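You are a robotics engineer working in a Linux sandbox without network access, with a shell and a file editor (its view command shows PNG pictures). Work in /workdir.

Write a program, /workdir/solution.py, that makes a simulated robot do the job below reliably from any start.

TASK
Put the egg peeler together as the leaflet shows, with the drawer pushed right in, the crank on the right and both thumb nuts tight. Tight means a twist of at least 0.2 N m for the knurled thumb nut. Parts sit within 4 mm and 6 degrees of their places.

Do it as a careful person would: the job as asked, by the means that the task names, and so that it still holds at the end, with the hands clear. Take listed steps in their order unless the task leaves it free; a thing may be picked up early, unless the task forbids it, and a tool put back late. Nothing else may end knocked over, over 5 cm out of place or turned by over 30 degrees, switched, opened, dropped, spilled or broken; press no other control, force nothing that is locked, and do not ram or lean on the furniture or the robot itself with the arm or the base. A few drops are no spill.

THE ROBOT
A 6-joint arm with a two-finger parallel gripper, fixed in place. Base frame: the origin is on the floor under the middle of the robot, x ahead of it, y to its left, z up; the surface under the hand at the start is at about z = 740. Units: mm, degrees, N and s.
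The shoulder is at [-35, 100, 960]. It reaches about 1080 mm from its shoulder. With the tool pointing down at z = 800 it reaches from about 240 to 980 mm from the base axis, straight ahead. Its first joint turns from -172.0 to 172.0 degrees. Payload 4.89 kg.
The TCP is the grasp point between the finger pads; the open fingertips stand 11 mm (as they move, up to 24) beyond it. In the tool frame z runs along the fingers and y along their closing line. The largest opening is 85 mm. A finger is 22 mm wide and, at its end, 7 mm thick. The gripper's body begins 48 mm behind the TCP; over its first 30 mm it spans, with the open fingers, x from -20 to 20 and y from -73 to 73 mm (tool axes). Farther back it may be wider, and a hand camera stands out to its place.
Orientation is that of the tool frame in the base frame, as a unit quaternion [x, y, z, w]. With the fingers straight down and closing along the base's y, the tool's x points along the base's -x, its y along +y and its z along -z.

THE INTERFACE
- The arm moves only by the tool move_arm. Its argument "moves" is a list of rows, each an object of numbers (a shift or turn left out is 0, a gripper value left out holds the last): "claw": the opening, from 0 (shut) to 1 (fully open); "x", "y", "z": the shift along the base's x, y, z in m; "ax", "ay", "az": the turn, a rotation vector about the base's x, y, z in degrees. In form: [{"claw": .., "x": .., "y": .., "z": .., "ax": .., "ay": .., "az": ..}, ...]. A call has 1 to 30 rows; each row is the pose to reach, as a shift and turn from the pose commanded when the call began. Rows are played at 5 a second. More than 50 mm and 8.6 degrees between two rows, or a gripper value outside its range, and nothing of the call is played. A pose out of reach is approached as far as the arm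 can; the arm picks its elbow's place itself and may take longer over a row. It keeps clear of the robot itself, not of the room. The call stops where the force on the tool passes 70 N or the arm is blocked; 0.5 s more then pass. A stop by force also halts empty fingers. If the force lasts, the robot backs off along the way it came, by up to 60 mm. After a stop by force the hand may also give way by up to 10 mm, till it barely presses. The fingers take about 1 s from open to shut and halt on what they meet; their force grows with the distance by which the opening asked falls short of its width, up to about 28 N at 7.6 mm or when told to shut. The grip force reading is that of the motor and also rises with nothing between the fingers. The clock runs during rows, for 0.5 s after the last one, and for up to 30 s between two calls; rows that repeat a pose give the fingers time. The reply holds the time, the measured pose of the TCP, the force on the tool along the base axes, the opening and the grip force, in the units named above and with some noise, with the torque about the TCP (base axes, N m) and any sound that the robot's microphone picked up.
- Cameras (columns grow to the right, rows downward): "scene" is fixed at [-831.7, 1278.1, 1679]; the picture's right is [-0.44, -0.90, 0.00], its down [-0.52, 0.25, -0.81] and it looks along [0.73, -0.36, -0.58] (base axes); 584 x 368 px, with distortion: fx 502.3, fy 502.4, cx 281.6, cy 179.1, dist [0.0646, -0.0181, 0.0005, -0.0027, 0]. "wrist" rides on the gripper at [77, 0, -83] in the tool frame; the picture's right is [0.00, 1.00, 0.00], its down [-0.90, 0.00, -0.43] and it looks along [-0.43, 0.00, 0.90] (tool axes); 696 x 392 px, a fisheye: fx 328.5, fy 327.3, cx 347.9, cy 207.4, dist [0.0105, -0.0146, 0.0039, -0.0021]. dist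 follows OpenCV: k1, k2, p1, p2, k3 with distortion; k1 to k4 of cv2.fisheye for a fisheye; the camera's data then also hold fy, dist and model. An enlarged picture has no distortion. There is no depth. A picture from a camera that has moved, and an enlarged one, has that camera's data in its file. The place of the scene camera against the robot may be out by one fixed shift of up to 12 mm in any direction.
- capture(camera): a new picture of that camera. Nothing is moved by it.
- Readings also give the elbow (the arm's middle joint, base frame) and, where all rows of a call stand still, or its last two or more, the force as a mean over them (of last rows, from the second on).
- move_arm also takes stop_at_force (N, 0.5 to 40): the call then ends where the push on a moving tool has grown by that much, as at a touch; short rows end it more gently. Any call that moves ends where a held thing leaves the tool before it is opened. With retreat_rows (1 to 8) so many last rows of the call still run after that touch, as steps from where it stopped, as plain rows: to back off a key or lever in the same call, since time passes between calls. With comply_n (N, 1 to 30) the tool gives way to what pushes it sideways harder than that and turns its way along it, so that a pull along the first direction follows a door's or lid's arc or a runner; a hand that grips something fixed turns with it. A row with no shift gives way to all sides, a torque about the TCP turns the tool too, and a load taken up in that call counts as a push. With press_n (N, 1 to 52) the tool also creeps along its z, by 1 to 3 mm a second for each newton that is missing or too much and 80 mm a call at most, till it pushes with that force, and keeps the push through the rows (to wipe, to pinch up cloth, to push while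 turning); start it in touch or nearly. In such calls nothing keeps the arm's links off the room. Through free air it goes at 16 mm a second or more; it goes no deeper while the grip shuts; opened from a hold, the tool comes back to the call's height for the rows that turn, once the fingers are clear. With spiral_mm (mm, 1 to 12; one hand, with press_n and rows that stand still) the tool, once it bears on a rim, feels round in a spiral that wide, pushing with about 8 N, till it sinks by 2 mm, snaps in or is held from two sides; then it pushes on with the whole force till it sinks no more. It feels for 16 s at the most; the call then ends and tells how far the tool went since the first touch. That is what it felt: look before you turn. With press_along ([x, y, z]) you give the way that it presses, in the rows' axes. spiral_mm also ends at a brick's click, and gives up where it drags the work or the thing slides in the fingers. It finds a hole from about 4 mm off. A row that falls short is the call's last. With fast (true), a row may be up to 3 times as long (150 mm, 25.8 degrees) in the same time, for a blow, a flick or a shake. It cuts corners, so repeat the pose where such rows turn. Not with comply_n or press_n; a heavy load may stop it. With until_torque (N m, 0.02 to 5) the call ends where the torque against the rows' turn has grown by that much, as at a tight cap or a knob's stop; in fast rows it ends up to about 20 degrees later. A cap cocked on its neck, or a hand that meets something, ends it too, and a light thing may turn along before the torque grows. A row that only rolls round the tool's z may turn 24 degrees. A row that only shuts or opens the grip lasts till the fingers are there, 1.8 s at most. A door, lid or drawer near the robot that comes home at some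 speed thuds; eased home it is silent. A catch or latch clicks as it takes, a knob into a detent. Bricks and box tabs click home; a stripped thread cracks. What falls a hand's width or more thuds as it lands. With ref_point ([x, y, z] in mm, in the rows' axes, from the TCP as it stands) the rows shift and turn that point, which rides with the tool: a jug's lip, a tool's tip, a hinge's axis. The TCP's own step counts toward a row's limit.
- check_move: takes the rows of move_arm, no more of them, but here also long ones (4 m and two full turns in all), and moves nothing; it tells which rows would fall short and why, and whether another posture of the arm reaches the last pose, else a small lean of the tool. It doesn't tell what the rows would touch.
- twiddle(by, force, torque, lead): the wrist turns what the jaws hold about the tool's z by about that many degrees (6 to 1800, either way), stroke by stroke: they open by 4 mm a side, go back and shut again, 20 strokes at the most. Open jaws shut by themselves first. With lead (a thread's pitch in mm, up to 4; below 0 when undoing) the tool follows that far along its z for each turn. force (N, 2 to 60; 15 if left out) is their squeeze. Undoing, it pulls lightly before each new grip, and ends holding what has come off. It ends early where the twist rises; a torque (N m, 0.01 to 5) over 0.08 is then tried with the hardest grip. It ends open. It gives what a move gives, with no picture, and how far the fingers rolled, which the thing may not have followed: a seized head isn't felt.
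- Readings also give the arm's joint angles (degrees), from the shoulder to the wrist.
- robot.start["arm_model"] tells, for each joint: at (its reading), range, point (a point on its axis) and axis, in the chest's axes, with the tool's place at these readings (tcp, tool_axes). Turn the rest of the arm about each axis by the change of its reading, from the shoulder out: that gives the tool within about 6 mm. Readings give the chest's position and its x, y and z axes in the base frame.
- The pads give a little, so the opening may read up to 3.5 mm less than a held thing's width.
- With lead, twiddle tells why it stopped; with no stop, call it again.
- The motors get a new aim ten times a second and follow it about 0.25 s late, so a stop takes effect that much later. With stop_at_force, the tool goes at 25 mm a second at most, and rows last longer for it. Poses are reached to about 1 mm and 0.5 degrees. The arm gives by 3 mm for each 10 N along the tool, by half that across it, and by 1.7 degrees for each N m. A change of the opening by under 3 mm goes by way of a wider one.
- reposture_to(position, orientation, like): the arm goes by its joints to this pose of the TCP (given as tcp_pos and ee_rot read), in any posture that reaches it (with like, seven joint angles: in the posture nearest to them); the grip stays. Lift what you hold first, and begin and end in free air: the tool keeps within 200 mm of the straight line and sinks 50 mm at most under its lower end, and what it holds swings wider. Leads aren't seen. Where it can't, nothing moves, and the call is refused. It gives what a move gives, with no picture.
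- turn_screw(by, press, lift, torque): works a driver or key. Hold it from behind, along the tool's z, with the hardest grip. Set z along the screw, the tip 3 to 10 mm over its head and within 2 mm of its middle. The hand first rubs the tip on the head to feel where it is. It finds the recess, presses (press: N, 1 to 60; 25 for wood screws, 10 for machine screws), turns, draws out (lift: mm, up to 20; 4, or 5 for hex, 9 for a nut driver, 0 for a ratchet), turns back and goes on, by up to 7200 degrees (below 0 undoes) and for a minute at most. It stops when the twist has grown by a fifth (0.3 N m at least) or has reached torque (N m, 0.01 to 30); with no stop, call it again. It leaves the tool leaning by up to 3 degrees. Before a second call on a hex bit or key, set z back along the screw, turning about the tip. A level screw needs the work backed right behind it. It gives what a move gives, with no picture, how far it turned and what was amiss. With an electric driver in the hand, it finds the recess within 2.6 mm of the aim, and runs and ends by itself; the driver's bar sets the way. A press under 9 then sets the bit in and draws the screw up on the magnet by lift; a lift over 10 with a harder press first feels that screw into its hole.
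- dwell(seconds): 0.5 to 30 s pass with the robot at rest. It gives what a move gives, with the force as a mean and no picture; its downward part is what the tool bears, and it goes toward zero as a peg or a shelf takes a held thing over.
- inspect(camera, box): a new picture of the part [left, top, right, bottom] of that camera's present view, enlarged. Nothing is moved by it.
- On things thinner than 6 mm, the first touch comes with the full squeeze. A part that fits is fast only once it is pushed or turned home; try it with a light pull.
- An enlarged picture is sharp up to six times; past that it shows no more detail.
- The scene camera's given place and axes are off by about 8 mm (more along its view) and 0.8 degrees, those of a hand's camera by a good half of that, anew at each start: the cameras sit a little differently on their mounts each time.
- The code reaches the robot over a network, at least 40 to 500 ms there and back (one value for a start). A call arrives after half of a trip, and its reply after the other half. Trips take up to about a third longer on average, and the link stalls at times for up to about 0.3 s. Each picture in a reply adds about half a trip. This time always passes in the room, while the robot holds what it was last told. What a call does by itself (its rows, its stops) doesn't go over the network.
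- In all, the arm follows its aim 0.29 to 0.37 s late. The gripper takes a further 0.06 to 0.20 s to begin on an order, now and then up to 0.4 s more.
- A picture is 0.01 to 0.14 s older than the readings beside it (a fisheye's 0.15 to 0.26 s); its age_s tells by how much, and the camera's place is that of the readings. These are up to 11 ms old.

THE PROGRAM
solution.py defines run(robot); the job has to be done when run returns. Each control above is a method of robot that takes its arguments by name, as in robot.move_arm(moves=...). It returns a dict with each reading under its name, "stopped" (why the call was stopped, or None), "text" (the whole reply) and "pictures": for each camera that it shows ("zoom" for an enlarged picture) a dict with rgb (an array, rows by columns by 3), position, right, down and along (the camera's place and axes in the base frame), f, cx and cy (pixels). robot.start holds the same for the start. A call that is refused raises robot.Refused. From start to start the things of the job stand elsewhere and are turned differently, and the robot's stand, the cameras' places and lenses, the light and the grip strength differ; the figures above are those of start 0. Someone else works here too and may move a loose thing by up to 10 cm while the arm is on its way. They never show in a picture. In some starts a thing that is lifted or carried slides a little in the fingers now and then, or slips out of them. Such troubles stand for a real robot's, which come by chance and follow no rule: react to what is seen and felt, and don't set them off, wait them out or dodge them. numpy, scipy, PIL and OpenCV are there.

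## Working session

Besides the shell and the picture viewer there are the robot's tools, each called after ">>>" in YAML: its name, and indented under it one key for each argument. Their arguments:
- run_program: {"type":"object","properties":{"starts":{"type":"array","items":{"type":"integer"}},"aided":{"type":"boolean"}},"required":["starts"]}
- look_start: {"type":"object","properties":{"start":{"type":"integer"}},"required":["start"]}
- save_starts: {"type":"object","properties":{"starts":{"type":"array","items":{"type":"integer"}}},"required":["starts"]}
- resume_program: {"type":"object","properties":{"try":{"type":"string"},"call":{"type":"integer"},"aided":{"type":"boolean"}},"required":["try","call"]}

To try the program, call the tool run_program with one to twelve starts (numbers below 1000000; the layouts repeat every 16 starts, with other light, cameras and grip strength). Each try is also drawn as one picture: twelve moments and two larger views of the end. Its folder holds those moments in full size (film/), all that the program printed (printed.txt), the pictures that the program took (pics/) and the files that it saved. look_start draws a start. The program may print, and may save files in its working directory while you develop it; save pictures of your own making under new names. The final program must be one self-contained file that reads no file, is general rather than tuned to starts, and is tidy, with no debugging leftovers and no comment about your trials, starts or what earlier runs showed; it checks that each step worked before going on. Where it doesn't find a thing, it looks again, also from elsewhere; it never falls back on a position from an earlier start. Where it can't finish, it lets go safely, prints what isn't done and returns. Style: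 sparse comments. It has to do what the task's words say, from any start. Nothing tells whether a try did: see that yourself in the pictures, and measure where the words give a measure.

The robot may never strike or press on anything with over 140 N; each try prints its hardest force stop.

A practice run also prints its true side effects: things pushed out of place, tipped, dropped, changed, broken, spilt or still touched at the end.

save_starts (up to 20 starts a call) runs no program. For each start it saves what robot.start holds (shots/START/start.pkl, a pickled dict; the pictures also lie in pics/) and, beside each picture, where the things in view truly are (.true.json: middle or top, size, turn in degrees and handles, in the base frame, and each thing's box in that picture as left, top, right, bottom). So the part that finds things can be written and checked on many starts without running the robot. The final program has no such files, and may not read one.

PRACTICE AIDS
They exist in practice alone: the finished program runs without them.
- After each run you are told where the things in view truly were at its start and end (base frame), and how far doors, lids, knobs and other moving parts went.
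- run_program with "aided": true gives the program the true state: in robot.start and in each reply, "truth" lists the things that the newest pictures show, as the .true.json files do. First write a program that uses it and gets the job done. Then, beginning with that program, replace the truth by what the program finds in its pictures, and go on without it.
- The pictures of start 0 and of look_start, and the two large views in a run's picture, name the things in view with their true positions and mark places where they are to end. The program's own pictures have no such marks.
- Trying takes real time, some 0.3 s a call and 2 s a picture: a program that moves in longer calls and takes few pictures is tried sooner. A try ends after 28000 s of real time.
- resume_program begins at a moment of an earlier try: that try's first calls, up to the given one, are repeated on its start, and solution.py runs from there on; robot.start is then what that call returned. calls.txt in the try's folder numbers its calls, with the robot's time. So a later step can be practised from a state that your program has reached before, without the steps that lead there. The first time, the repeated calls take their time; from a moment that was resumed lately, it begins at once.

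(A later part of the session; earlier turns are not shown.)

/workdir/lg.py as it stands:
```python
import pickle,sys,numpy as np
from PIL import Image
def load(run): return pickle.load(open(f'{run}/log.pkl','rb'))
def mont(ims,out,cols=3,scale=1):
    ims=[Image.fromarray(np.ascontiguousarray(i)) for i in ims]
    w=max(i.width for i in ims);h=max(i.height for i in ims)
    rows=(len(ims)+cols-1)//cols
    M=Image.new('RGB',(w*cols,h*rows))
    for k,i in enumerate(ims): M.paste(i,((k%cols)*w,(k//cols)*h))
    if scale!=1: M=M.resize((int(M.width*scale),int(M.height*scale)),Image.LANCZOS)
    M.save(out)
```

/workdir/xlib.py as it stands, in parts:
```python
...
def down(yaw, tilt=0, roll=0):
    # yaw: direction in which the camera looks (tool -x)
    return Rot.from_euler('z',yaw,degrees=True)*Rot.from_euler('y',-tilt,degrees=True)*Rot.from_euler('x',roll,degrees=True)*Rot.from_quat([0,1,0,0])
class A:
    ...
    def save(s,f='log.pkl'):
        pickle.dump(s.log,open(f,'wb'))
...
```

>>> run_program:
  starts: [6]
  aided: true

```text
start 6: the program ran to its end; ended at 140 s after 119 calls; force stops 0; side effects: none; picture: runs/007_start6/film.png
truly, at the start (base frame, mm): egg peeler frame middle [332.0, 728.0, 817.0], turned -89.0 degrees; shell drawer middle [48.0, 613.0, 757.0], turned 138.0 degrees; rubber roller middle [-54.0, 811.0, 761.0], turned 42.0 degrees; rubber roller middle [-11.0, 763.0, 761.0], turned 42.0 degrees; feed spiral with crank middle [-115.0, 912.0, 752.0], turned 33.0 degrees; bearing bar middle [237.0, 523.0, 748.0], turned -59.0 degrees; bearing bar middle [265.0, 419.0, 748.0], turned -36.0 degrees; copper spray pipe middle [449.0, 410.0, 790.0], turned 49.0 degrees; water funnel middle [440.0, 517.0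, 778.0], turned -24.0 degrees; splash guard middle [518.0, 350.0, 783.0], turned 49.0 degrees; knurled thumb nut middle [320.0, 498.0, 747.0], turned -38.0 degrees; knurled thumb nut middle [386.0, 434.0, 747.0], turned -64.0 degrees; drying stand middle [483.0, 380.0, 752.0], turned -41.0 degrees
truly, at the end (base frame, mm): egg peeler frame middle [307.0, 737.0, 817.0], turned -84.0 degrees; shell drawer middle [48.0, 613.0, 757.0], turned 138.0 degrees; rubber roller middle [-54.0, 811.0, 761.0], turned 42.0 degrees; rubber roller middle [-11.0, 763.0, 761.0], turned 42.0 degrees; feed spiral with crank middle [-115.0, 912.0, 752.0], turned 33.0 degrees; bearing bar middle [237.0, 523.0, 748.0], turned -59.0 degrees; bearing bar middle [265.0, 419.0, 748.0], turned -36.0 degrees; copper spray pipe middle [449.0, 410.0, 790.0], turned 49.0 degrees; water funnel middle [440.0, 517.0, 778.0], turned -24.0 degrees; splash guard middle [518.0, 350.0, 783.0], turned 49.0 degrees; knurled thumb nut middle [320.0, 498.0, 747.0], turned -38.0 degrees; knurled thumb nut middle [386.0, 434.0, 747.0], turned -64.0 degrees; funnel block middle [440.0, 517.0, 750.0], turned -24.0 degrees; roller rest middle [-32.0, 787.0, 749.0], turned -48.0 degrees; drying stand middle [483.0, 380.0, 752.0], turned -41.0 degrees
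18., 760., 817.]), -78.0, 0)
rot- [296.7, 649.4, 856.9] [-0.1 -0.1  2.1] [3.77, -7.14, 1.47] [-0.37, 0.11, 0.54] 18.0 30.8 (array([296., 761., 817.]), -88.0, 0)
+x [294.9, 629.6, 857.0] [0.6 0.1 1.4] [-0.25, 11.9, -0.19] [-0.22, 0.15, 0.04] 18.0 30.8 (array([296., 742., 817.]), -89.0, 0)
+y [316.4, 625.6, 856.3] [0.1 0.6 2.6] [-10.0, -4.73, 0.89] [-0.25, 0.35, 0.68] 19.3 31.4 (array([306., 737., 817.]), -84.0, 0)
off [319.2, 625.8, 986.7] [0.1 0.1 1. ] [-0.31, -0.35, 0.29] [-0.02, -0.01, -0.01] 38.6 0.1 (array([307., 737., 817.]), -84.0, 0)
x [[201.2, 599.7, 950.2], [201.2, 599.6, 950.2], [201.2, 599.7, 950.2], [201.2, 599.6, 950.2], [202.3, 599.6, 950.3], [202.2, 599.7, 950.3], [203.2, 600.5, 950.0], [203.1, 600.5, 950.0], [203.1, 600.5, 950.0], [204.1, 599.7, 949.2], [204.0, 599.7, 949.2], [204.2, 600.6, 950.2]]
y [[204.2, 600.6, 950.2], [204.2, 600.6, 950.2], [204.2, 600.6, 950.2], [204.3, 601.6, 950.2], [204.3, 601.5, 950.2], [204.3, 601.5, 950.2], [204.1, 602.5, 949.1], [204.3, 602.6, 950.2], [204.3, 602.6, 950.1], [204.3, 602.6, 950.1], [204.0, 603.6, 950.2], [204.0, 603.5, 950.2]]
z [[204.0, 603.5, 950.2], [204.0, 603.5, 950.2], [204.0, 603.5, 950.2], [204.0, 603.5, 950.2], [204.1, 603.6, 951.4], [204.1, 603.6, 951.3], [204.1, 603.6, 951.3], [204.0, 603.6, 952.3], [204.0, 603.5, 952.3], [204.0, 603.5, 952.3], [204.1, 603.7, 953.4], [204.1, 603.7, 953.4]]
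[204.5, 603.7, 953.5] [-0.383, 0.924, 0.0, 0.001] [64.1, 20.6, 0.0, 94.0, 114.6, 90.1, 19.0]
[204.9, 603.6, 953.4] [-0.383, 0.924, 0.0, 0.001] [64.1, 20.6, 0.0, 93.9, 114.6, 90.1, 19.0]
[204.5, 603.6, 953.4] [-0.383, 0.924, 0.0, 0.001] [64.1, 20.6, 0.0, 93.9, 114.6, 90.1, 19.1]
[204.4, 603.7, 953.5] [-0.383, 0.924, 0.0, 0.001] [64.1, 20.6, 0.0, 93.9, 114.5, 90.1, 19.1]
[204.4, 603.7, 953.5] [-0.383, 0.924, 0.0, 0.001] [64.1, 20.6, 0.0, 93.9, 114.5, 90.0, 19.1]
[204.4, 603.7, 953.5] [-0.383, 0.924, 0.0, 0.001] [64.1, 20.6, 0.0, 93.9, 114.5, 90.0, 19.1]
[204.4, 603.7, 953.5] [-0.383, 0.924, 0.0, 0.001] [64.1, 20.6, 0.0, 93.9, 114.5, 90.0, 19.1]
[204.4, 603.7, 953.5] [-0.387, 0.922, 0.0, 0.001] [64.1, 20.6, 0.0, 93.9, 114.5, 90.0, 18.6]
[204.4, 603.7, 953.5] [-0.387, 0.922, 0.0, 0.001] [64.1, 20.6, 0.0, 93.9, 114.5, 90.0, 18.6]
[204.4, 603.7, 953.5] [-0.387, 0.922, 0.0, 0.001] [64.1, 20.6, 0.0, 93.9, 114.5, 90.0, 18.6]
[204.4, 603.7, 953.5] [-0.387, 0.922, 0.0, 0.001] [64.1, 20.6, 0.0, 93.9, 114.5, 90.0, 18.6]
[204.4, 603.7, 953.5] [-0.387, 0.922, 0.0, 0.001] [64.1, 20.6, 0.0, 93.9, 114.5, 90.0, 18.6]
```

```bash
cd /workdir; head -22 runs/007*/printed.txt
```

```text
grip back [395.3, 728.9, 827.8] [ 0.2 -0.  91. ] [-2.57, -0.18, 0.33] [-0.02, 0.03, -0.01] 4.0 28.1 (array([332., 728., 817.]), -89.0, 0)
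-y [376.4, 728.5, 827.8] [-0.6  0.  90.9] [11.92, -0.63, 0.3] [-0.07, -0.13, -0.01] 4.0 27.6 (array([314., 728., 817.]), -89.0, 0)
-x [372.0, 748.5, 827.5] [-0.2  0.9 91.9] [2.19, -15.94, 2.31] [-0.46, -0.07, 0.61] 4.4 28.3 (array([309., 744., 817.]), -87.0, 0)
rot [367.9, 772.1, 827.6] [  0.    0.6 109.5] [4.42, -8.81, 1.99] [-0.49, -0.11, -0.74] 7.3 30.4 (array([306., 759., 817.]), -79.0, 0)
rot [360.4, 792.4, 827.8] [1.000e-01 6.000e-01 1.293e+02] [5.83, -6.53, 1.15] [-0.31, -0.15, -0.88] 11.9 30.9 (array([302., 769., 817.]), -71.0, 0)
rot- [360.5, 777.9, 828.0] [ -0.4  -0.4 110.1] [0.96, 11.71, 0.31] [0.24, 0.0, -0.62] 4.2 29.0 (array([301., 757., 817.]), -72.0, 0)
rot- [365.2, 754.5, 828.5] [-0.2 -0.6 92.3] [0.77, 7.34, 0.43] [-0.1, -0.1, 0.7] 7.1 30.7 (array([303., 743., 817.]), -79.0, 0)
+x [365.3, 731.0, 828.6] [-0.3 -0.8 91.9] [2.78, 9.87, 0.0] [0.46, -0.05, 0.43] 3.8 28.2 (array([302., 728., 817.]), -88.0, 0)
+y [383.1, 729.0, 828.8] [ 0.5 -0.2 91.5] [-16.19, -0.61, 3.39] [0.33, 0.22, 0.05] 3.8 28.1 (array([320., 727., 818.]), -89.0, 0)
off [390.0, 727.9, 958.1] [-0.  -0.2 91. ] [0.07, -0.5, 0.47] [0.02, 0.01, -0.02] 38.3 0.1 (array([320., 727., 817.]), -89.0, 0)
grip side [322.1, 615.2, 856.2] [0.1 0.2 1.3] [0.09, 0.35, 0.56] [0.13, -0.3, 0.15] 18.2 30.9 (array([320., 727., 817.]), -89.0, 0)
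-y [300.5, 612.9, 856.1] [-0.2 -0.3 -0.3] [9.27, -5.72, 0.19] [0.0, -0.08, -0.69] 18.9 30.9 (array([309., 724., 817.]), -93.0, 0)
-x [297.5, 635.3, 856.1] [-0.3 -0.  -0.2] [3.25, -14.29, 2.14] [-0.14, -0.2, -0.65] 19.1 30.6 (array([303., 747., 817.]), -92.0, 0)
rot [335.2, 643.4, 854.9] [ 0.   0.1 19.9] [-1.14, -4.07, 0.02] [0.01, 0.32, -0.71] 22.3 31.0 (array([319., 755., 817.]), -81.0, 0)
rot [372.1, 656.1, 855.3] [-0.1  0.4 40.2] [-1.46, -4.92, 0.35] [-0.06, -0.15, -0.57] 25.2 30.9 (array([336., 762., 817.]), -71.0, 0)
rot- [338.4, 649.4, 856.2] [-0.4 -0.4 20.3] [9.24, -6.77, 0.22] [-0.09, -0.11, -0.54] 20.8 30.7 (array([318., 760., 817.]), -78.0, 0)
rot- [296.7, 649.4, 856.9] [-0.1 -0.1  2.1] [3.77, -7.14, 1.47] [-0.37, 0.11, 0.54] 18.0 30.8 (array([296., 761., 817.]), -88.0, 0)
+x [294.9, 629.6, 857.0] [0.6 0.1 1.4] [-0.25, 11.9, -0.19] [-0.22, 0.15, 0.04] 18.0 30.8 (array([296., 742., 817.]), -89.0, 0)
+y [316.4, 625.6, 856.3] [0.1 0.6 2.6] [-10.0, -4.73, 0.89] [-0.25, 0.35, 0.68] 19.3 31.4 (array([306., 737., 817.]), -84.0, 0)
off [319.2, 625.8, 986.7] [0.1 0.1 1. ] [-0.31, -0.35, 0.29] [-0.02, -0.01, -0.01] 38.6 0.1 (array([307., 737., 817.]), -84.0, 0)
x [[201.2, 599.7, 950.2], [201.2, 599.6, 950.2], [201.2, 599.7, 950.2], [201.2, 599.6, 950.2], [202.3, 599.6, 950.3], [202.2, 599.7, 950.3], [203.2, 600.5, 950.0], [203.1, 600.5, 950.0], [203.1, 600.5, 950.0], [204.1, 599.7, 949.2], [204.0, 599.7, 949.2], [204.2, 600.6, 950.2]]
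y [[204.2, 600.6, 950.2], [204.2, 600.6, 950.2], [204.2, 600.6, 950.2], [204.3, 601.6, 950.2], [204.3, 601.5, 950.2], [204.3, 601.5, 950.2], [204.1, 602.5, 949.1], [204.3, 602.6, 950.2], [204.3, 602.6, 950.1], [204.3, 602.6, 950.1], [204.0, 603.6, 950.2], [204.0, 603.5, 950.2]]
```

```bash
mkdir -p /workdir/src; cd /workdir; cat > src/a_base.py <<'E'
"""Puts the egg peeler together in the leaflet's order, guided by the hand camera and by touch.

Lengths are in mm and angles in degrees. Poses are 4 x 4 matrices. The frame's own axes are
x to the right, y to the back and z up.
"""
import heapq
import itertools

import cv2
import numpy as np
from scipy import ndimage
from scipy.spatial.transform import Rotation

X, Y, Z = np.eye(3)


class Trouble(Exception):
    """A step did not work."""


def pose(x=0.0, y=0.0, z=0.0, yaw=0.0, pitch=0.0, roll=0.0):
    T = np.eye(4)
    T[:3, :3] = Rotation.from_euler('ZYX', [yaw, pitch, roll], degrees=True).as_matrix()
    T[:3, 3] = x, y, z
    return T


def twist(d):
    T = np.eye(4)
    T[:3, :3] = Rotation.from_rotvec(d[3:6], degrees=True).as_matrix()
    T[:3, 3] = d[:3]
    return T


def untwist(T):
    return np.r_[T[:3, 3], Rotation.from_matrix(T[:3, :3]).as_rotvec(degrees=True)]


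def inv(T):
    return np.linalg.inv(T)


def apply(T, points):
    return np.asarray(points, float) @ T[:3, :3].T + T[:3, 3]


def raised(T, dz):
    return pose(z=dz) @ T


def norm(v):
    return np.linalg.norm(v, axis=-1)


def unit(v):
    return v / (norm(v)[..., None] + 1e-12)


def wrap(angle):
    return (angle + 180.0) % 360.0 - 180.0


def bearing(v):
    return float(np.degrees(np.arctan2(v[1], v[0])))


def heading(T):
    return bearing(T[:, 0])


def direction(angle):
    return np.array([np.cos(np.radians(angle)), np.sin(np.radians(angle)), 0.0])


def lean(T):
    return float(np.degrees(np.arccos(np.clip(abs(T[2, 2]), 0, 1))))


FINGERS_DOWN = np.diag([-1.0, 1.0, -1.0, 1.0])


def tool(point, yaw, pitch=0.0, roll=0.0):
    """Fingers down, the camera looking toward yaw; a pitch swings the fingertips that way."""
    return pose(*point, yaw, -pitch, roll) @ FINGERS_DOWN


def tool_angles(T):
    yaw, pitch, roll = Rotation.from_matrix((T @ FINGERS_DOWN)[:3, :3]).as_euler('ZYX', degrees=True)
    return np.array([yaw, -pitch, roll])


def tip_length(gap):
    """How far the fingertips stand beyond the TCP at this opening."""
    return float(np.interp(gap, [0, 17, 34, 51, 68, 85], [23.9, 24.4, 23.3, 20.8, 17.2, 11.1]))

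E
cat > src/b_shapes.py <<'E'

# ---------------------------------------------------------------- shapes

class Shape:
    """Edges that show in a picture, and the solids that hide them."""

    def __init__(self, name, tone='all', step=4.0):
        self.name, self.tone, self.step = name, tone, step
        self.points, self.tangents, self.radii = np.zeros((0, 3)), np.zeros((0, 3)), np.zeros(0)
        self.boxes, self.rods = [], []

    def curve(self, points, tangents, radius=0.0):
        self.points = np.vstack([self.points, points])
        self.tangents = np.vstack([self.tangents, unit(np.broadcast_to(tangents, np.shape(points)))])
        self.radii = np.r_[self.radii, np.full(len(points), radius)]

    def line(self, a, b, radius=0.0, step=None):
        a, b = np.array(a, float), np.array(b, float)
        n = max(1, int(round(norm(b - a) / (step or self.step))))
        self.curve(a + np.outer((np.arange(n) + 0.5) / n, b - a), b - a, radius)

    def path(self, corners, step=None):
        for a, b in zip(corners, corners[1:]):
            self.line(a, b, step=step)

    def ring(self, centre, radius, axes=(X, Y), span=(0, 360), tube=0.0, step=1.5):
        n = max(2, int(radius * np.radians(span[1] - span[0]) / step))
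        t = np.radians(span[0] + (np.arange(n) + 0.5) / n * (span[1] - span[0]))[:, None]
        u, v = axes
        self.curve(centre + radius * (np.cos(t) * u + np.sin(t) * v), np.cos(t) * v - np.sin(t) * u, tube)

    def solid(self, x, y, z):
        self.boxes.append(np.sort(np.array([x, y, z], float), axis=1).T)

    def block(self, x, y, z, step=None):
        self.solid(x, y, z)
        for a, b in itertools.combinations(itertools.product(x, y, z), 2):
            if np.count_nonzero(np.subtract(a, b)) == 1:
                self.line(a, b, step=step)

    def rod(self, a, b, radius, step=None, edges=True):
        self.rods.append((np.array(a, float), np.array(b, float), radius))
        if edges:
            self.line(a, b, radius, step)

    def hides(self, points, eye, skin=0.35):
        ray = eye - points
        ray[np.abs(ray) < 1e-9] = 1e-9
        hidden = np.zeros(len(points), bool)
        for low, high in self.boxes:
            t0, t1 = (low + skin - points) / ray, (high - skin - points) / ray
            hidden |= np.minimum(t0, t1).max(1).clip(0) < np.maximum(t0, t1).min(1).clip(None, 1)
        for a, b, radius in self.rods:
            axis, length = unit(b - a), norm(b - a)
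            h, dh = (points - a) @ axis, ray @ axis + 1e-9
            p, d = points - a - np.outer(h, axis), ray - np.outer(dh, axis)
            dd, pd = (d * d).sum(1) + 1e-9, (p * d).sum(1)
            root = np.sqrt((pd ** 2 - dd * ((p * p).sum(1) - (radius - skin) ** 2)).clip(0))
            t0, t1 = (skin - h) / dh, (length - skin - h) / dh
            first = np.maximum((-pd - root) / dd, np.minimum(t0, t1)).clip(0)
            hidden |= first < np.minimum((-pd + root) / dd, np.maximum(t0, t1)).clip(None, 1)
        return hidden

    def outline(self, eye):
        """The edge points seen from eye, with their tangents; a tube gives its two flanks."""
        tube = self.radii > 0
        centres, along, radius = self.points[tube], self.tangents[tube], self.radii[tube, None]
        toward = eye - centres
        toward -= along * (toward * along).sum(1, keepdims=True)
        sine = (radius / (norm(toward)[:, None] + 1e-9)).clip(0, 1)
        near = centres + radius * sine * unit(toward)
        side = radius * np.sqrt(1 - sine ** 2) * np.cross(along, unit(toward))
        points = np.vstack([self.points[~tube], near + side, near - side])
        tangents = np.vstack([self.tangents[~tube], along, along])
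        seen = ~self.hides(points, eye) & (np.abs((tangents * unit(eye - points)).sum(1)) < 0.96)
        return points[seen], tangents[seen]


WALL_TOP, WALL_IN, WALL_OUT, HALF_DEPTH, FLOOR = 124.0, 103.0, 121.0, 65.0, 6.0
PANEL_TOP, PANEL_IN = 97.0, 61.0
POST_X, POST_Y, STUD_TOP, PIN_TOP = 112.0, 55.0, 155.0, 144.0
ROLLER_Y, ROLLER_SLOT, SPIRAL_Y, SPIRAL_SLOT, SLOT_HALF = 16.5, 80.5, 38.5, 107.0, 4.6
GUARD_Y, GUARD_SEAT = -41.0, 92.0


def frame_shape():
    s = Shape('frame', step=5.0)
    profile, teeth, start = [(-HALF_DEPTH, 0), (-HALF_DEPTH, WALL_TOP)], [], -HALF_DEPTH
    for y, bottom in ((-ROLLER_Y, ROLLER_SLOT), (ROLLER_Y, ROLLER_SLOT), (SPIRAL_Y, SPIRAL_SLOT)):
        a, b = y - SLOT_HALF, y + SLOT_HALF
        profile += [(a - 3, WALL_TOP), (a, WALL_TOP - 3), (a, bottom), (b, bottom), (b, WALL_TOP - 3),
                    (b + 3, WALL_TOP)]
        teeth += [((start, a), WALL_TOP - 1), ((a - 1, b + 1), bottom)]
        start = b
    profile += [(HALF_DEPTH, WALL_TOP), (HALF_DEPTH, 0)]
    teeth.append(((start, HALF_DEPTH), WALL_TOP - 1))
    for side in (-1, 1):
        inner, outer = side * WALL_IN, side * WALL_OUT
        s.path([(inner, y, z or PANEL_TOP) for y, z in profile], step=3)
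        s.path([(outer, y, z) for y, z in profile], step=3)
        for y, z in profile[1:-1]:
            if z != WALL_TOP - 3:
                s.line((inner, y, z), (outer, y, z), step=3)
        for span, top in teeth:
            s.solid((inner, outer), span, (0, top))
        s.solid((inner, side * 93), (GUARD_Y - 5.6, GUARD_Y + 5.6), (88, WALL_TOP))
        s.rod((side * POST_X, -POST_Y, WALL_TOP), (side * POST_X, -POST_Y, STUD_TOP - 1), 2.85, 2)
        s.rod((side * POST_X, POST_Y, WALL_TOP), (side * POST_X, POST_Y, PIN_TOP - 4), 3.0, 2)
        for y in (PANEL_IN, HALF_DEPTH):
            s.line((-WALL_IN, side * y, PANEL_TOP), (WALL_IN, side * y, PANEL_TOP))
    span = (-WALL_IN, WALL_IN)
    s.line((span[0], -HALF_DEPTH, 47), (span[1], -HALF_DEPTH, 47))
    s.solid(span, (-HALF_DEPTH, -PANEL_IN), (47, PANEL_TOP))
    s.solid(span, (PANEL_IN, HALF_DEPTH), (0, PANEL_TOP))
    s.solid(span, (-HALF_DEPTH, HALF_DEPTH), (0, FLOOR))
    return s


def drawer_shape():
    s = Shape('shell drawer', step=5.0)
    for inset in (0.0, 2.5):
        for a, b in itertools.product((-1, 1), repeat=2):
            start = bearing((a, b)) - 45
            s.ring(np.array([92 * a, 53 * b, 34]), 8 - inset, span=(start, start + 90), step=3)
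        for a in (-1, 1):
            s.line((-92, a * (61 - inset), 34), (92, a * (61 - inset), 34))
            s.line((a * (100 - inset), -53, 34), (a * (100 - inset), 53, 34))
    for a in (-1, 1):
        s.solid((-96, 96), (a * 58.5, a * 61), (0, 34))
        s.solid((a * 97.5, a * 100), (-57, 57), (0, 34))
        s.rod((a * 18, -62, 27), (a * 18, -80, 27), 2, 1.5)
    s.rod((-17, -81, 27), (17, -81, 27), 2, 1.5)
    s.solid((-19.5, 19.5), (-82.5, -60), (15, 29.5))
    s.solid((-97, 97), (-58, 58), (0, 2.5))
    return s


def roller_shape():
    s = Shape('rubber roller', 'hue')
    s.rod((-100, 0, 0), (100, 0, 0), 14.7)
    for side in (-1, 1):
        s.ring(side * 100 * X, 14.5, (Y, Z))
        s.rod((side * 100, 0, 0), (side * 119, 0, 0), 4, edges=False)
    return s


def spiral_shape():
    """The shaft lies along x with the crank at +x; the crank's arm points along -y."""
    s = Shape('feed spiral')
    s.rod((-119, 0, 0), (123, 0, 0), 4, 3)
    s.ring(-119 * X, 3.7, (Y, Z))
    x = np.arange(-89, 90, 1.0)
    t, k = (x + 90) * 2 * np.pi / 36, 2 * np.pi / 36
    s.curve(np.c_[x, -13 * np.sin(t), -13 * np.cos(t) * -1][:, [0, 1, 2]] * [1, 1, 1],
            np.c_[x * 0 + 1, -13 * k * np.cos(t), -13 * k * np.sin(t)], 2.0)
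    s.block((123, 129), (-54, 6), (-6, 6), 3)
    s.rod((135, -48, 0), (164, -48, 0), 9, 2)
    return s


def bar_shape():
    s = Shape('bearing bar', step=3.0)
    s.block((-65, 65), (-9, 9), (0, 16))
    for x, radius in ((-POST_Y, 3.6), (0, 4.5), (POST_Y, 3.6)):
        s.ring(np.array([x, 0, 16]), radius, step=1)
    return s


def nut_shape():
    s = Shape('thumb nut')
    s.rod((0, 0, 3), (0, 0, 14), 12.2, 1)
    s.ring(15 * Z, 11.8)
    s.ring(15 * Z, 3.6, step=1)
    return s


def guard_shape():
    s = Shape('splash guard')
    s.block((-100, 100), (-2, 2), (0, 75), 4)
    return s


def pipe_shape():
    s = Shape('spray pipe')
    for side in (-1, 1):
        s.rod((side * POST_X, 0, 0), (side * POST_X, 0, 55), 4, 2.5)
        s.rod((side * 11, 0, 67), (side * 100, 0, 67), 4)
        s.ring(np.array([side * 100, 0, 55]), 12, (side * X, Z), (0, 90), 4)
    s.rod((0, 0, 60), (0, 0, 88), 10, 2)
    s.ring(89 * Z, 9.7)
    s.ring(89 * Z, 6.6, step=1)
    return s


def funnel_shape():
    s = Shape('water funnel')
    s.rod((0, 0, 30), (0, 0, 66), 26.5, 2)
    s.rod((0, 0, 0), (0, 0, 22), 6, 2)
    s.ring(66 * Z, 26.5, step=2.5)
    s.ring(66 * Z, 24.5, step=2.5)
    return s


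def hand_shape(gap):
    s, tip = Shape('hand'), tip_length(gap)
    for side in (-1, 1):
        y = side * gap / 2
        s.solid((-12, 12), (y - side, y + side * 8), (tip - 40, tip + 1))
        s.solid((-9, 9), (y, y + side * 15), (tip - 50, tip - 5))
        s.solid((-16, 16), (y - side * 2, y + side * 30), (tip - 60, tip - 36))
        s.solid((-21, 21), (0, side * 75), (-90, tip - 55))
    return s


FRAME, DRAWER, ROLLER, SPIRAL = frame_shape(), drawer_shape(), roller_shape(), spiral_shape()
BAR, NUT, GUARD, PIPE, FUNNEL = bar_shape(), nut_shape(), guard_shape(), pipe_shape(), funnel_shape()

E
cat > src/c_vision.py <<'E'

# ---------------------------------------------------------------- fitting shapes to pictures

CAMERA = np.array([[0, -0.9025, -0.4308, 77], [1, 0, 0, 0], [0, -0.4308, 0.9025, -83], [0, 0, 0, 1]])


class View:
    """A picture with its camera; mount is the error of the camera's seat, in its own axes."""

    def __init__(self, picture, hand=None, gap=85.0, mount=np.eye(4)):
        self.rgb, self.hand, self.gap = np.asarray(picture['rgb']), hand, gap
        self.given = np.eye(4)
        axes = np.array([picture['right'], picture['down'], picture['along']], float).T
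        self.given[:3, :3], self.given[:3, 3] = Rotation.from_matrix(axes).as_matrix(), picture['position']
        self.focal = np.array([picture['f'], picture.get('fy', picture['f'])], float)
        self.centre = np.array([picture['cx'], picture['cy']], float)
        self.model, self.dist = picture.get('model'), picture.get('dist')
        self.T = self.given @ mount
        self.tones = {}

    @property
    def eye(self):
        return self.T[:3, 3]

    def pixels(self, v):
        k = self.dist
        if self.model == 'fisheye':
            r = norm(v[..., :2]) + 1e-9
            t = np.arctan2(r, v[..., 2]).clip(0, 1.3)
            xy = v[..., :2] * (t * np.polyval([*k[3::-1], 1], t * t) / r)[..., None]
        else:
            xy = v[..., :2] / v[..., 2:].clip(1e-3)
            if self.model:
                xy = xy * np.polyval([k[1], k[0], 1], (xy * xy).sum(-1).clip(0, 1.5))[..., None]
        return xy * self.focal + self.centre

    def project(self, points):
        return self.pixels(apply(inv(self.T), points))

    def rays(self, uv):
        bent, k = (np.asarray(uv, float) - self.centre) / self.focal, self.dist
        size = r = norm(bent) + 1e-9
        if self.model:
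            for _ in range(5):
                r = size / np.polyval([*k[3::-1], 1] if self.model == 'fisheye' else [k[1], k[0], 1], r * r)
        t = r if self.model == 'fisheye' else np.arctan(r)
        return np.concatenate([bent * (np.sin(t) / size)[..., None], np.cos(t)[..., None]], -1) @ self.T[:3, :3].T

    def on_level(self, uv, z):
        rays = self.rays(uv)
        return self.eye + rays * ((z - self.eye[2]) / np.minimum(rays[..., 2], -0.02))[..., None]

    def inside(self, uv, margin=3.0):
        height, width = self.rgb.shape[:2]
        ok = (uv > margin).all(-1) & (uv[..., 0] < width - 1 - margin) & (uv[..., 1] < height - 1 - margin)
        return ok & (norm((uv - self.centre) / self.focal) < 1.0) if self.model == 'fisheye' else ok

    def hidden(self, points, others=()):
        hidden = np.zeros(len(points), bool)
        hand = [] if self.hand is None else [(hand_shape(self.gap), self.hand)]
        for shape, T in [*others, *hand]:
            hidden |= shape.hides(apply(inv(T), points), apply(inv(T), self.eye))
        return hidden

    def tone(self, kind):
        """The picture as log colours; 'hue' plays brightness down."""
        if kind not in self.tones:
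            image = np.log(cv2.GaussianBlur(self.rgb.astype(np.float32), (0, 0), 0.9) + 25)
            if kind == 'hue':
                image = 2.5 * (image - 0.9 * image.mean(2, keepdims=True))
            self.tones[kind] = image
        return self.tones[kind]


def sample(image, uv):
    uv = uv.astype(np.float32)
    return cv2.remap(image, uv[..., 0], uv[..., 1], cv2.INTER_LINEAR, borderMode=cv2.BORDER_REPLICATE)


class Probes:
    """Edge strength across each visible edge point of a shape, and how the point moves with the pose."""

    def __init__(self, shape, T, view, reach, others=(), thin=1):
        points, tangents = (a[::thin] for a in shape.outline(apply(inv(T), view.eye)))
        world = apply(T, points)
        keep = view.inside(view.project(world)) & ~view.hidden(world, others)
        points, tangents = points[keep], tangents[keep]
        self.count = len(points)
        if not self.count:
            return
        M = inv(view.T) @ T
        local = apply(M, points)
        self.uv = view.pixels(local)
        along = unit(view.pixels(local + 0.1 * tangents @ M[:3, :3].T) - self.uv)
        self.across = along[:, ::-1] * [1, -1]
        slope = np.stack([((view.pixels(local + 0.01 * e) - self.uv) * self.across).sum(1) * 100
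                          for e in (X, Y, Z)], 1)
        self.scale = norm(slope)
        own = slope @ M[:3, :3]
        self.by_pose = np.c_[own, np.radians(np.cross(points, own))]
        self.by_mount = -np.c_[slope, np.radians(np.cross(local, slope))]
        self.half = int(np.clip(reach * np.median(self.scale), 4, 150))
        steps = np.arange(-self.half - 1, self.half + 2)[None, :, None]
        line = self.uv[:, None] + steps * self.across[:, None]
        image = view.tone(shape.tone)
        a, b, c = (sample(image, line + k * along[:, None]) for k in (-1.5, 0, 1.5))
        mean = (a + b + c) / 3
        self.slope = norm(mean[:, 2:] - mean[:, :-2]) / 2
        clean = (self.slope - 0.5 * norm(c - a)[:, 1:-1] / 3).clip(0) * view.inside(line[:, 1:-1], 1)
        self.strength = clean ** 2 / (clean ** 2 + 0.022 ** 2)

    def offsets(self, spread):
        """The nearest good edge to each point, in pixels, and its weight."""
        g = self.slope
        peak = (g[:, 1:-1] >= g[:, :-2]) & (g[:, 1:-1] > g[:, 2:])
        steps = np.arange(1 - self.half, self.half)
        merit = peak * self.strength[:, 1:-1] * g[:, 1:-1] ** 0.3 / (1 + (steps / spread[:, None]) ** 2)
        rows, best = np.arange(self.count), merit.argmax(1)
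        left, mid, right = (g[rows, best + k] for k in range(3))
        fine = (0.5 * (left - right) / (left - 2 * mid + right - 1e-9)).clip(-0.5, 0.5)
        return steps[best] + fine, self.strength[rows, best + 1] * peak[rows, best]


class Fit:
    def __init__(self, T, support=0.0, count=0, sigma=np.full(6, np.inf), mount=None):
        self.T, self.support, self.count, self.sigma, self.mount = T, support, count, sigma, mount


def scan(shape, T, views, spans, steps, others=()):
    """The pose on a grid about T at which most edge points meet an edge."""
    grid = np.array(list(itertools.product(*(np.arange(-int(s / h), int(s / h) + 1) * h
                                             for s, h in zip(spans, steps)))), np.float32)
    lever = np.radians(norm(shape.points).max())
    reach, blur = norm(spans[:3]) + lever * norm(spans[3:]), 0.4 * max(steps[:3])
    total = np.zeros(len(grid))
    for view in views:
        p = Probes(shape, T, view, reach, others, max(1, len(shape.points) // 250))
        if p.count:
            width = max(1, int(round(blur * np.median(p.scale))))
            peaks = p.strength * (p.slope >= ndimage.maximum_filter1d(p.slope, 3, axis=1))
            soft = ndimage.gaussian_filter1d(ndimage.maximum_filter1d(peaks, 2 * width + 1, axis=1), width, axis=1)
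            soft = np.pad(soft - 0.5 * ndimage.uniform_filter1d(soft, 12 * width + 1, axis=1), ((0, 0), (1, 1)))
            at = np.rint(grid @ p.by_pose.T.astype(np.float32) + p.half + 1).astype(np.int32).clip(0, 2 * p.half + 2)
            total += soft[np.arange(p.count), at].sum(1)
    total -= 1e-3 * norm(grid)
    return T @ twist(grid[total.argmax()].astype(float))


def refine(shape, T, views, freedom, others=(), spreads=(2.0, 1.2, 0.7, 0.4, 0.3, 0.3), mount=None):
    """Least squares on the edges. freedom holds each axis's prior spread; a given mount is fitted too."""
    weight = 1 / np.maximum(np.r_[freedom, [8] * 3, [1] * 3], 1e-3) ** 2
    size, start, fit = 6 if mount is None else 12, T, Fit(T)
    for spread in spreads:
        rows, errors, weights, hits = [], [], [], []
        for view in views:
            p = Probes(shape, T, view, 3 * spread, others)
            if p.count:
                wide = np.maximum(spread * p.scale, 0.7)
                offset, good = p.offsets(wide)
                rows.append(np.c_[p.by_pose, p.by_mount][:, :size])
                errors.append(offset)
                weights.append(good / (1 + (offset / wide) ** 2) ** 2 / (4 * wide ** 2))
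                hits.append(good * (np.abs(offset) < np.maximum(0.6 * p.scale, 1.0)))
        if not rows:
            return Fit(T)
        J, e, w, hit = map(np.concatenate, (rows, errors, weights, hits))
        drift = np.r_[untwist(inv(start) @ T), np.zeros(6) if mount is None else untwist(mount)]
        H = J.T @ (J * w[:, None]) + np.diag(weight[:size])
        d = np.linalg.solve(H, J.T @ (w * e) - (weight * drift)[:size])
        T = T @ twist(d)
        if mount is not None:
            mount = mount @ twist(d[6:])
            for view in views:
                view.T = view.given @ mount
        fit = Fit(T, float(hit.mean()), len(hit), np.sqrt(np.diag(np.linalg.inv(H))), mount)
    return fit

E
cat > dev.py <<'E'
import glob,pickle,sys,json,time
src=''.join(open(f).read() for f in sorted(glob.glob('/workdir/src/[a-z]_*.py')))
exec(compile(src,'/workdir/src_all.py','exec'),globals())
open('/workdir/src_all.py','w').write(src)
from lg import load,mont
def xview(l,mount=np.eye(4)):
    r=l[2]; H=np.eye(4); H[:3,:3]=Rotation.from_quat(r['ee_rot']).as_matrix(); H[:3,3]=r['tcp_pos']
    return View(l[1],H,r['finger_gap'],mount)
def draw(view,items,others=(),scale=1,im=None):
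    im=cv2.resize(view.rgb,None,fx=scale,fy=scale,interpolation=cv2.INTER_CUBIC) if im is None else im
    for shape,T in items:
        p=Probes(shape,T,view,2,others)
        if not p.count: continue
        off,good=p.offsets(np.maximum(.4*p.scale,.7))
        for uv,o,g,s in zip(p.uv,off,good,p.scale):
            c=(0,255,0) if g>.4 and abs(o)<max(.6*s,1) else (255,0,0)
            cv2.circle(im,tuple(int(round(x*16)) for x in (uv+.5)*scale-.5),16,c,-1,cv2.LINE_AA,4)
    return im
np.set_printoptions(precision=2,suppress=True,linewidth=170)
E
cat > t1.py <<'E'
from dev import *
L=load('runs/004_start6')+load('runs/005_start6')[:3]
V=[xview(l) for l in L if l[0]!='full']
T=pose(332,728,740,-89)
h=np.load('he6.npy'); M=twist(np.r_[h[:3],np.degrees(h[3:])])
for v in V: v.T=v.given@M
t=time.time()
f=refine(FRAME,T,V,[5,5,2,0,0,3],mount=M,spreads=(2,1.2,1.2,.7,.7,.4,.4,.3,.3,.3,.3))
print(time.time()-t,untwist(f.T),f.support,f.count,untwist(f.mount),f.sigma)
np.save('mount6.npy',f.mount);np.save('frame6.npy',f.T)
mont([draw(V[i],[(FRAME,f.T)]) for i in (0,1,10,30,18,4)],'v/a.png',3,.9)
E
python3 t1.py
```

```text
5.039583921432495 [331.33 728.76 740.24  -0.    -0.   -89.01] 0.7433105707168579 16523 [-5.3   1.31 -1.73  0.12  0.09 -0.17] [0.01 0.01 0.04 0.   0.   0.02 0.13 0.1  0.04 0.02 0.02 0.02]
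```

View /workdir/v/a.png

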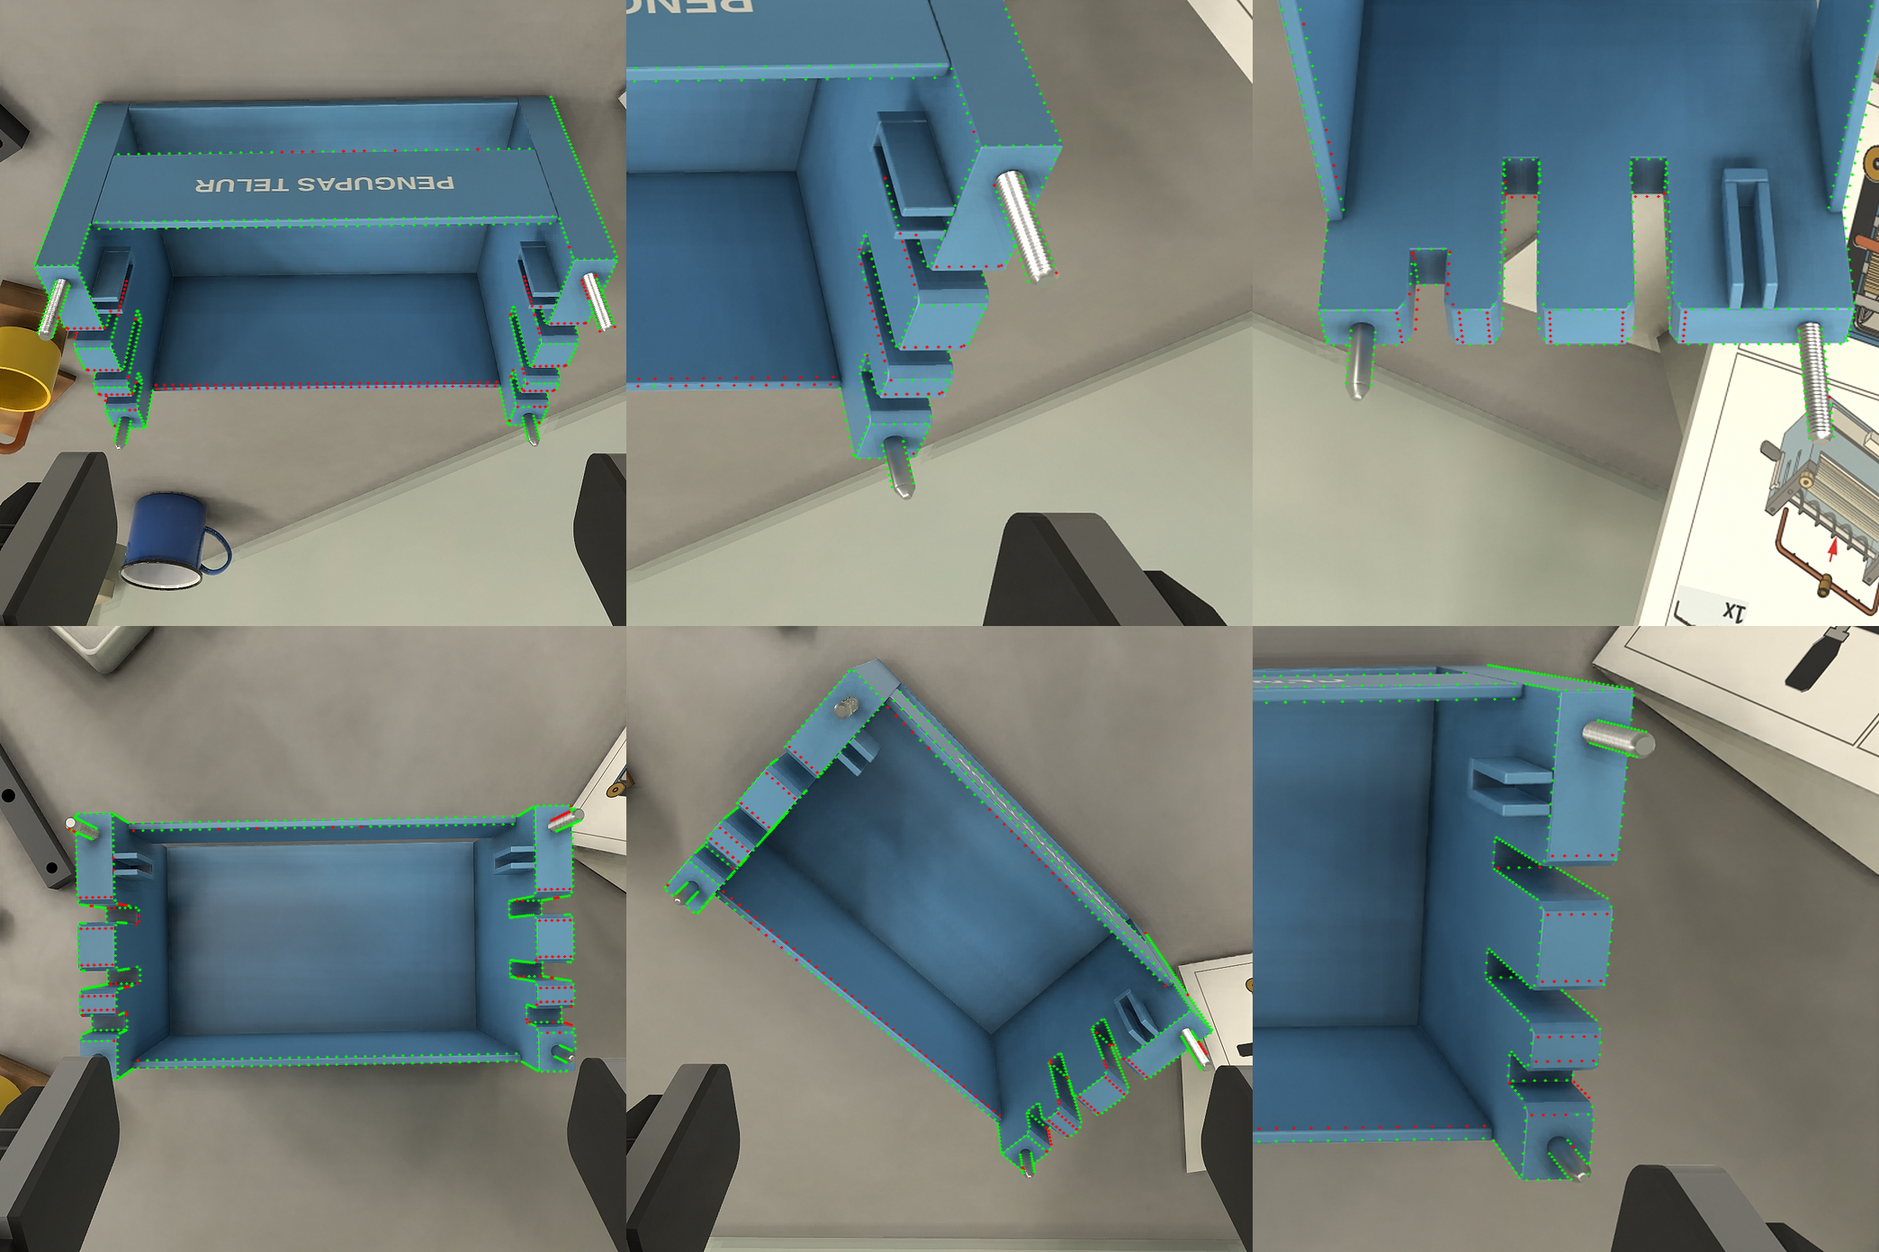

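```bash
cd /workdir; cat > dimfit.py <<'E'
from dev import *
def dimfit(build,p,T,V,freedom,mount=None,spreads=(1.5,1,1,.7,.7,.5,.4,.3,.3,.3,.3),fixed=()):
    keys=[k for k in p if k not in fixed]; p0=dict(p)
    for spread in spreads:
        s=build(p); ss=[]
        for k in keys:
            for e in (.01,-.01):
                q=dict(p);q[k]+=e; s2=build(q)
                if len(s2.points)==len(s.points): break
            s2.hides=lambda a,b:np.zeros(len(a),bool); ss.append((s2,e))
        rows=[];E=[];W=[];hit=[]
        for v in V:
            pr=Probes(s,T,v,3*spread)
            if not pr.count: continue
            eye=apply(inv(T),v.eye)
            def allpts(sh):
                tube=sh.radii>0;c,al,r=sh.points[tube],sh.tangents[tube],sh.radii[tube,None]
                t=eye-c;t-=al*(t*al).sum(1,keepdims=True);si=(r/norm(t)[:,None]).clip(0,1)
                near=c+r*si*unit(t);side=r*np.sqrt(1-si**2)*np.cross(al,unit(t))
                return v.project(apply(T,np.vstack([sh.points[~tube],near+side,near-side])))
            u0=allpts(s)
            from scipy.spatial import cKDTree
            idx=cKDTree(u0).query(pr.uv)[1]
            Jp=np.stack([((allpts(s2)-u0)[idx]*pr.across).sum(1)/e for s2,e in ss],1)
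            wide=np.maximum(spread*pr.scale,.7);off,good=pr.offsets(wide)
            rows.append(np.c_[pr.by_pose,pr.by_mount,Jp]);E.append(off);W.append(good/(1+(off/wide)**2)**2/(4*wide**2));hit.append(good*(abs(off)<np.maximum(.6*pr.scale,1)))
        J,e,w,hit=map(np.concatenate,(rows,E,W,hit))
        pri=1/np.maximum(np.r_[freedom,([8]*3+[1]*3) if mount is not None else [0]*6,[2]*len(keys)],1e-3)**2
        H=J.T@(J*w[:,None])+np.diag(pri);d=np.linalg.solve(H,J.T@(w*e))
        T=T@twist(d[:6])
        if mount is not None:
            mount=mount@twist(d[6:12])
            for v in V: v.T=v.given@mount
        p=dict(p)
        for k,x in zip(keys,d[12:]): p[k]+=x
    sg=np.sqrt(np.diag(np.linalg.inv(H)))[12:]
    print('pose',untwist(T),'yaw %.2f'%heading(T),'support %.2f'%hit.mean(),'' if mount is None else untwist(mount))
    print('  '.join('%s %.2f(%.2f)'%(k,p[k],x) for k,x in zip(keys,sg)))
    return p,T,mount
def fb(p):
    s=Shape('f',step=5.)
    top,wi,wo,hd,ch=p['top'],p['wi'],p['wo'],p['hd'],p['ch']
    profile,teeth,start=[(-hd,0),(-hd,top)],[],-hd
    for y,bottom in ((p['r1'],p['rb']),(p['r2'],p['rb']),(p['sy'],p['sb'])):
        a,b=y-p['sh'],y+p['sh']
        profile+=[(a-ch,top),(a,top-p['cz']),(a,bottom),(b,bottom),(b,top-p['cz']),(b+ch,top)]
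        teeth+=[((start,a),top-1),((a-1,b+1),bottom)];start=b
    profile+=[(hd,top),(hd,0)];teeth.append(((start,hd),top-1))
    for side in(-1,1):
        inner,outer=side*wi,side*wo
        s.path([(inner,y,z or 99) for y,z in profile],step=3);s.path([(outer,y,z) for y,z in profile],step=3)
        for y,z in profile[1:-1]:
            if z!=top-p['cz']: s.line((inner,y,z),(outer,y,z),step=3)
        for span,t in teeth: s.solid((inner,outer),span,(0,t))
        for k in(-1,1):
            s.block((inner,side*p['gx']),(p['gy']+k*p['gi'],p['gy']+k*p['go']),(p['gb'],p['gt']),3)
        s.rod((side*p['px'],p['sty'],top),(side*p['px'],p['sty'],p['st']-1),p['sr'],2)
        s.ring(np.array([side*p['px'],p['sty'],p['st']]),p['str'],step=1)
        s.rod((side*p['px'],p['py'],top),(side*p['px'],p['py'],140),p['pr'],2)
    for y in(p['fi'],p['fo']): s.line((-wi,y,p['ft']),(wi,y,p['ft']))
    for y in(p['bi'],p['bo']): s.line((-wi,y,p['bt']),(wi,y,p['bt']))
    s.line((-wi,p['fo'],p['fb']),(wi,p['fo'],p['fb']));s.line((-wi,-hd,p['fl']),(wi,-hd,p['fl']))
    s.solid((-wi,wi),(p['fi'],p['fo']),(p['fb'],p['ft']));s.solid((-wi,wi),(p['bi'],p['bo']),(0,p['bt']))
    return s
if __name__=='__main__':
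    L=load('runs/004_start6')+load('runs/005_start6')[:3]
    M=np.load('mount6.npy');T=np.load('frame6.npy');T[2,3]=740
    V=[xview(l,M) for l in L if l[0]!='full']
    p=dict(top=124,wi=103,wo=121,hd=65,ch=2.5,cz=2.5,r1=-16.5,r2=16.5,rb=80.5,sy=38.5,sb=107,sh=4.6,gx=93,gy=-41,gi=2.6,go=5.6,gb=92,gt=124,px=112,sty=-55,py=55,st=155,sr=2.9,str=2.3,pr=3,fi=-61,fo=-65,ft=97,bi=61,bo=65,bt=99,fb=47,fl=6)
    p,T,M=dimfit(fb,p,T,V,[5,5,0,0,0,3],M)
    np.save('mount6.npy',M);np.save('frame6.npy',T)
    VF=[xview(l,M) for l in L if l[0]=='full']
    f=refine(fb(p),T,VF,[0]*6,mount=M); print(untwist(f.mount),f.support)
E
python3 dimfit.py
```

```text
pose [331.37 728.78 740.    -0.    -0.   -89.11] yaw -89.11 support 0.85 [ -5.67   0.4  -32.22  -0.03   0.05  -0.1 ]
top 125.46(0.06)  wi 112.73(0.40)  wo 132.12(0.47)  hd 70.94(0.25)  ch 2.07(0.03)  cz 3.24(0.28)  r1 -18.03(0.07)  r2 18.06(0.07)  rb 77.86(0.16)  sy 42.67(0.15)  sb 107.02(0.12)  sh 5.00(0.02)  gx 99.67(0.35)  gy -43.77(0.16)  gi 2.82(0.03)  go 5.89(0.03)  gb 90.04(0.17)  gt 125.55(0.08)  px 122.44(0.43)  sty -60.11(0.22)  py 60.21(0.22)  st 158.42(0.18)  sr 3.18(0.03)  str 2.18(0.05)  pr 3.26(0.04)  fi -67.23(0.24)  fo -70.95(0.25)  ft 95.93(0.08)  bi 66.77(0.24)  bo 70.79(0.25)  bt 97.96(0.08)  fb 41.71(0.27)  fl -2.95(0.42)
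[ -5.24   0.25 -32.63  -0.15   0.08  -0.11] 0.7379083037376404
```

```bash
cd /workdir; python3 t1.py; sed -i 's/p,T,M=dimfit(fb,p,T,V,\[5,5,0,0,0,3\],M)/p,T,M=dimfit(fb,p,T,V,[5,5,0,0,0,3],M,fixed=("wo","hd"))/' dimfit.py; python3 dimfit.py
```

```text
5.1120383739471436 [331.33 728.76 740.24  -0.    -0.   -89.01] 0.7433105707168579 16523 [-5.3   1.31 -1.73  0.12  0.09 -0.17] [0.01 0.01 0.04 0.   0.   0.02 0.13 0.1  0.04 0.02 0.02 0.02]
pose [331.32 728.75 740.    -0.    -0.   -89.1 ] yaw -89.10 support 0.86 [-5.04  0.76 -2.18  0.02  0.03 -0.09]
top 124.31(0.03)  wi 103.26(0.02)  ch 1.90(0.03)  cz 2.68(0.23)  r1 -16.51(0.03)  r2 16.54(0.03)  rb 80.68(0.11)  sy 39.05(0.03)  sb 107.50(0.11)  sh 4.58(0.02)  gx 91.31(0.04)  gy -40.12(0.03)  gi 2.58(0.03)  go 5.41(0.03)  gb 92.00(0.15)  gt 124.59(0.06)  px 112.18(0.04)  sty -55.01(0.04)  py 55.13(0.05)  st 154.58(0.09)  sr 2.88(0.03)  str 2.04(0.06)  pr 3.00(0.03)  fi -61.65(0.04)  fo -65.07(0.04)  ft 97.28(0.05)  bi 61.12(0.04)  bo 64.77(0.05)  bt 99.21(0.06)  fb 47.65(0.16)  fl 7.00(0.13)
[-4.41  0.41 -2.42 -0.14  0.02 -0.13] 0.7301997542381287
```

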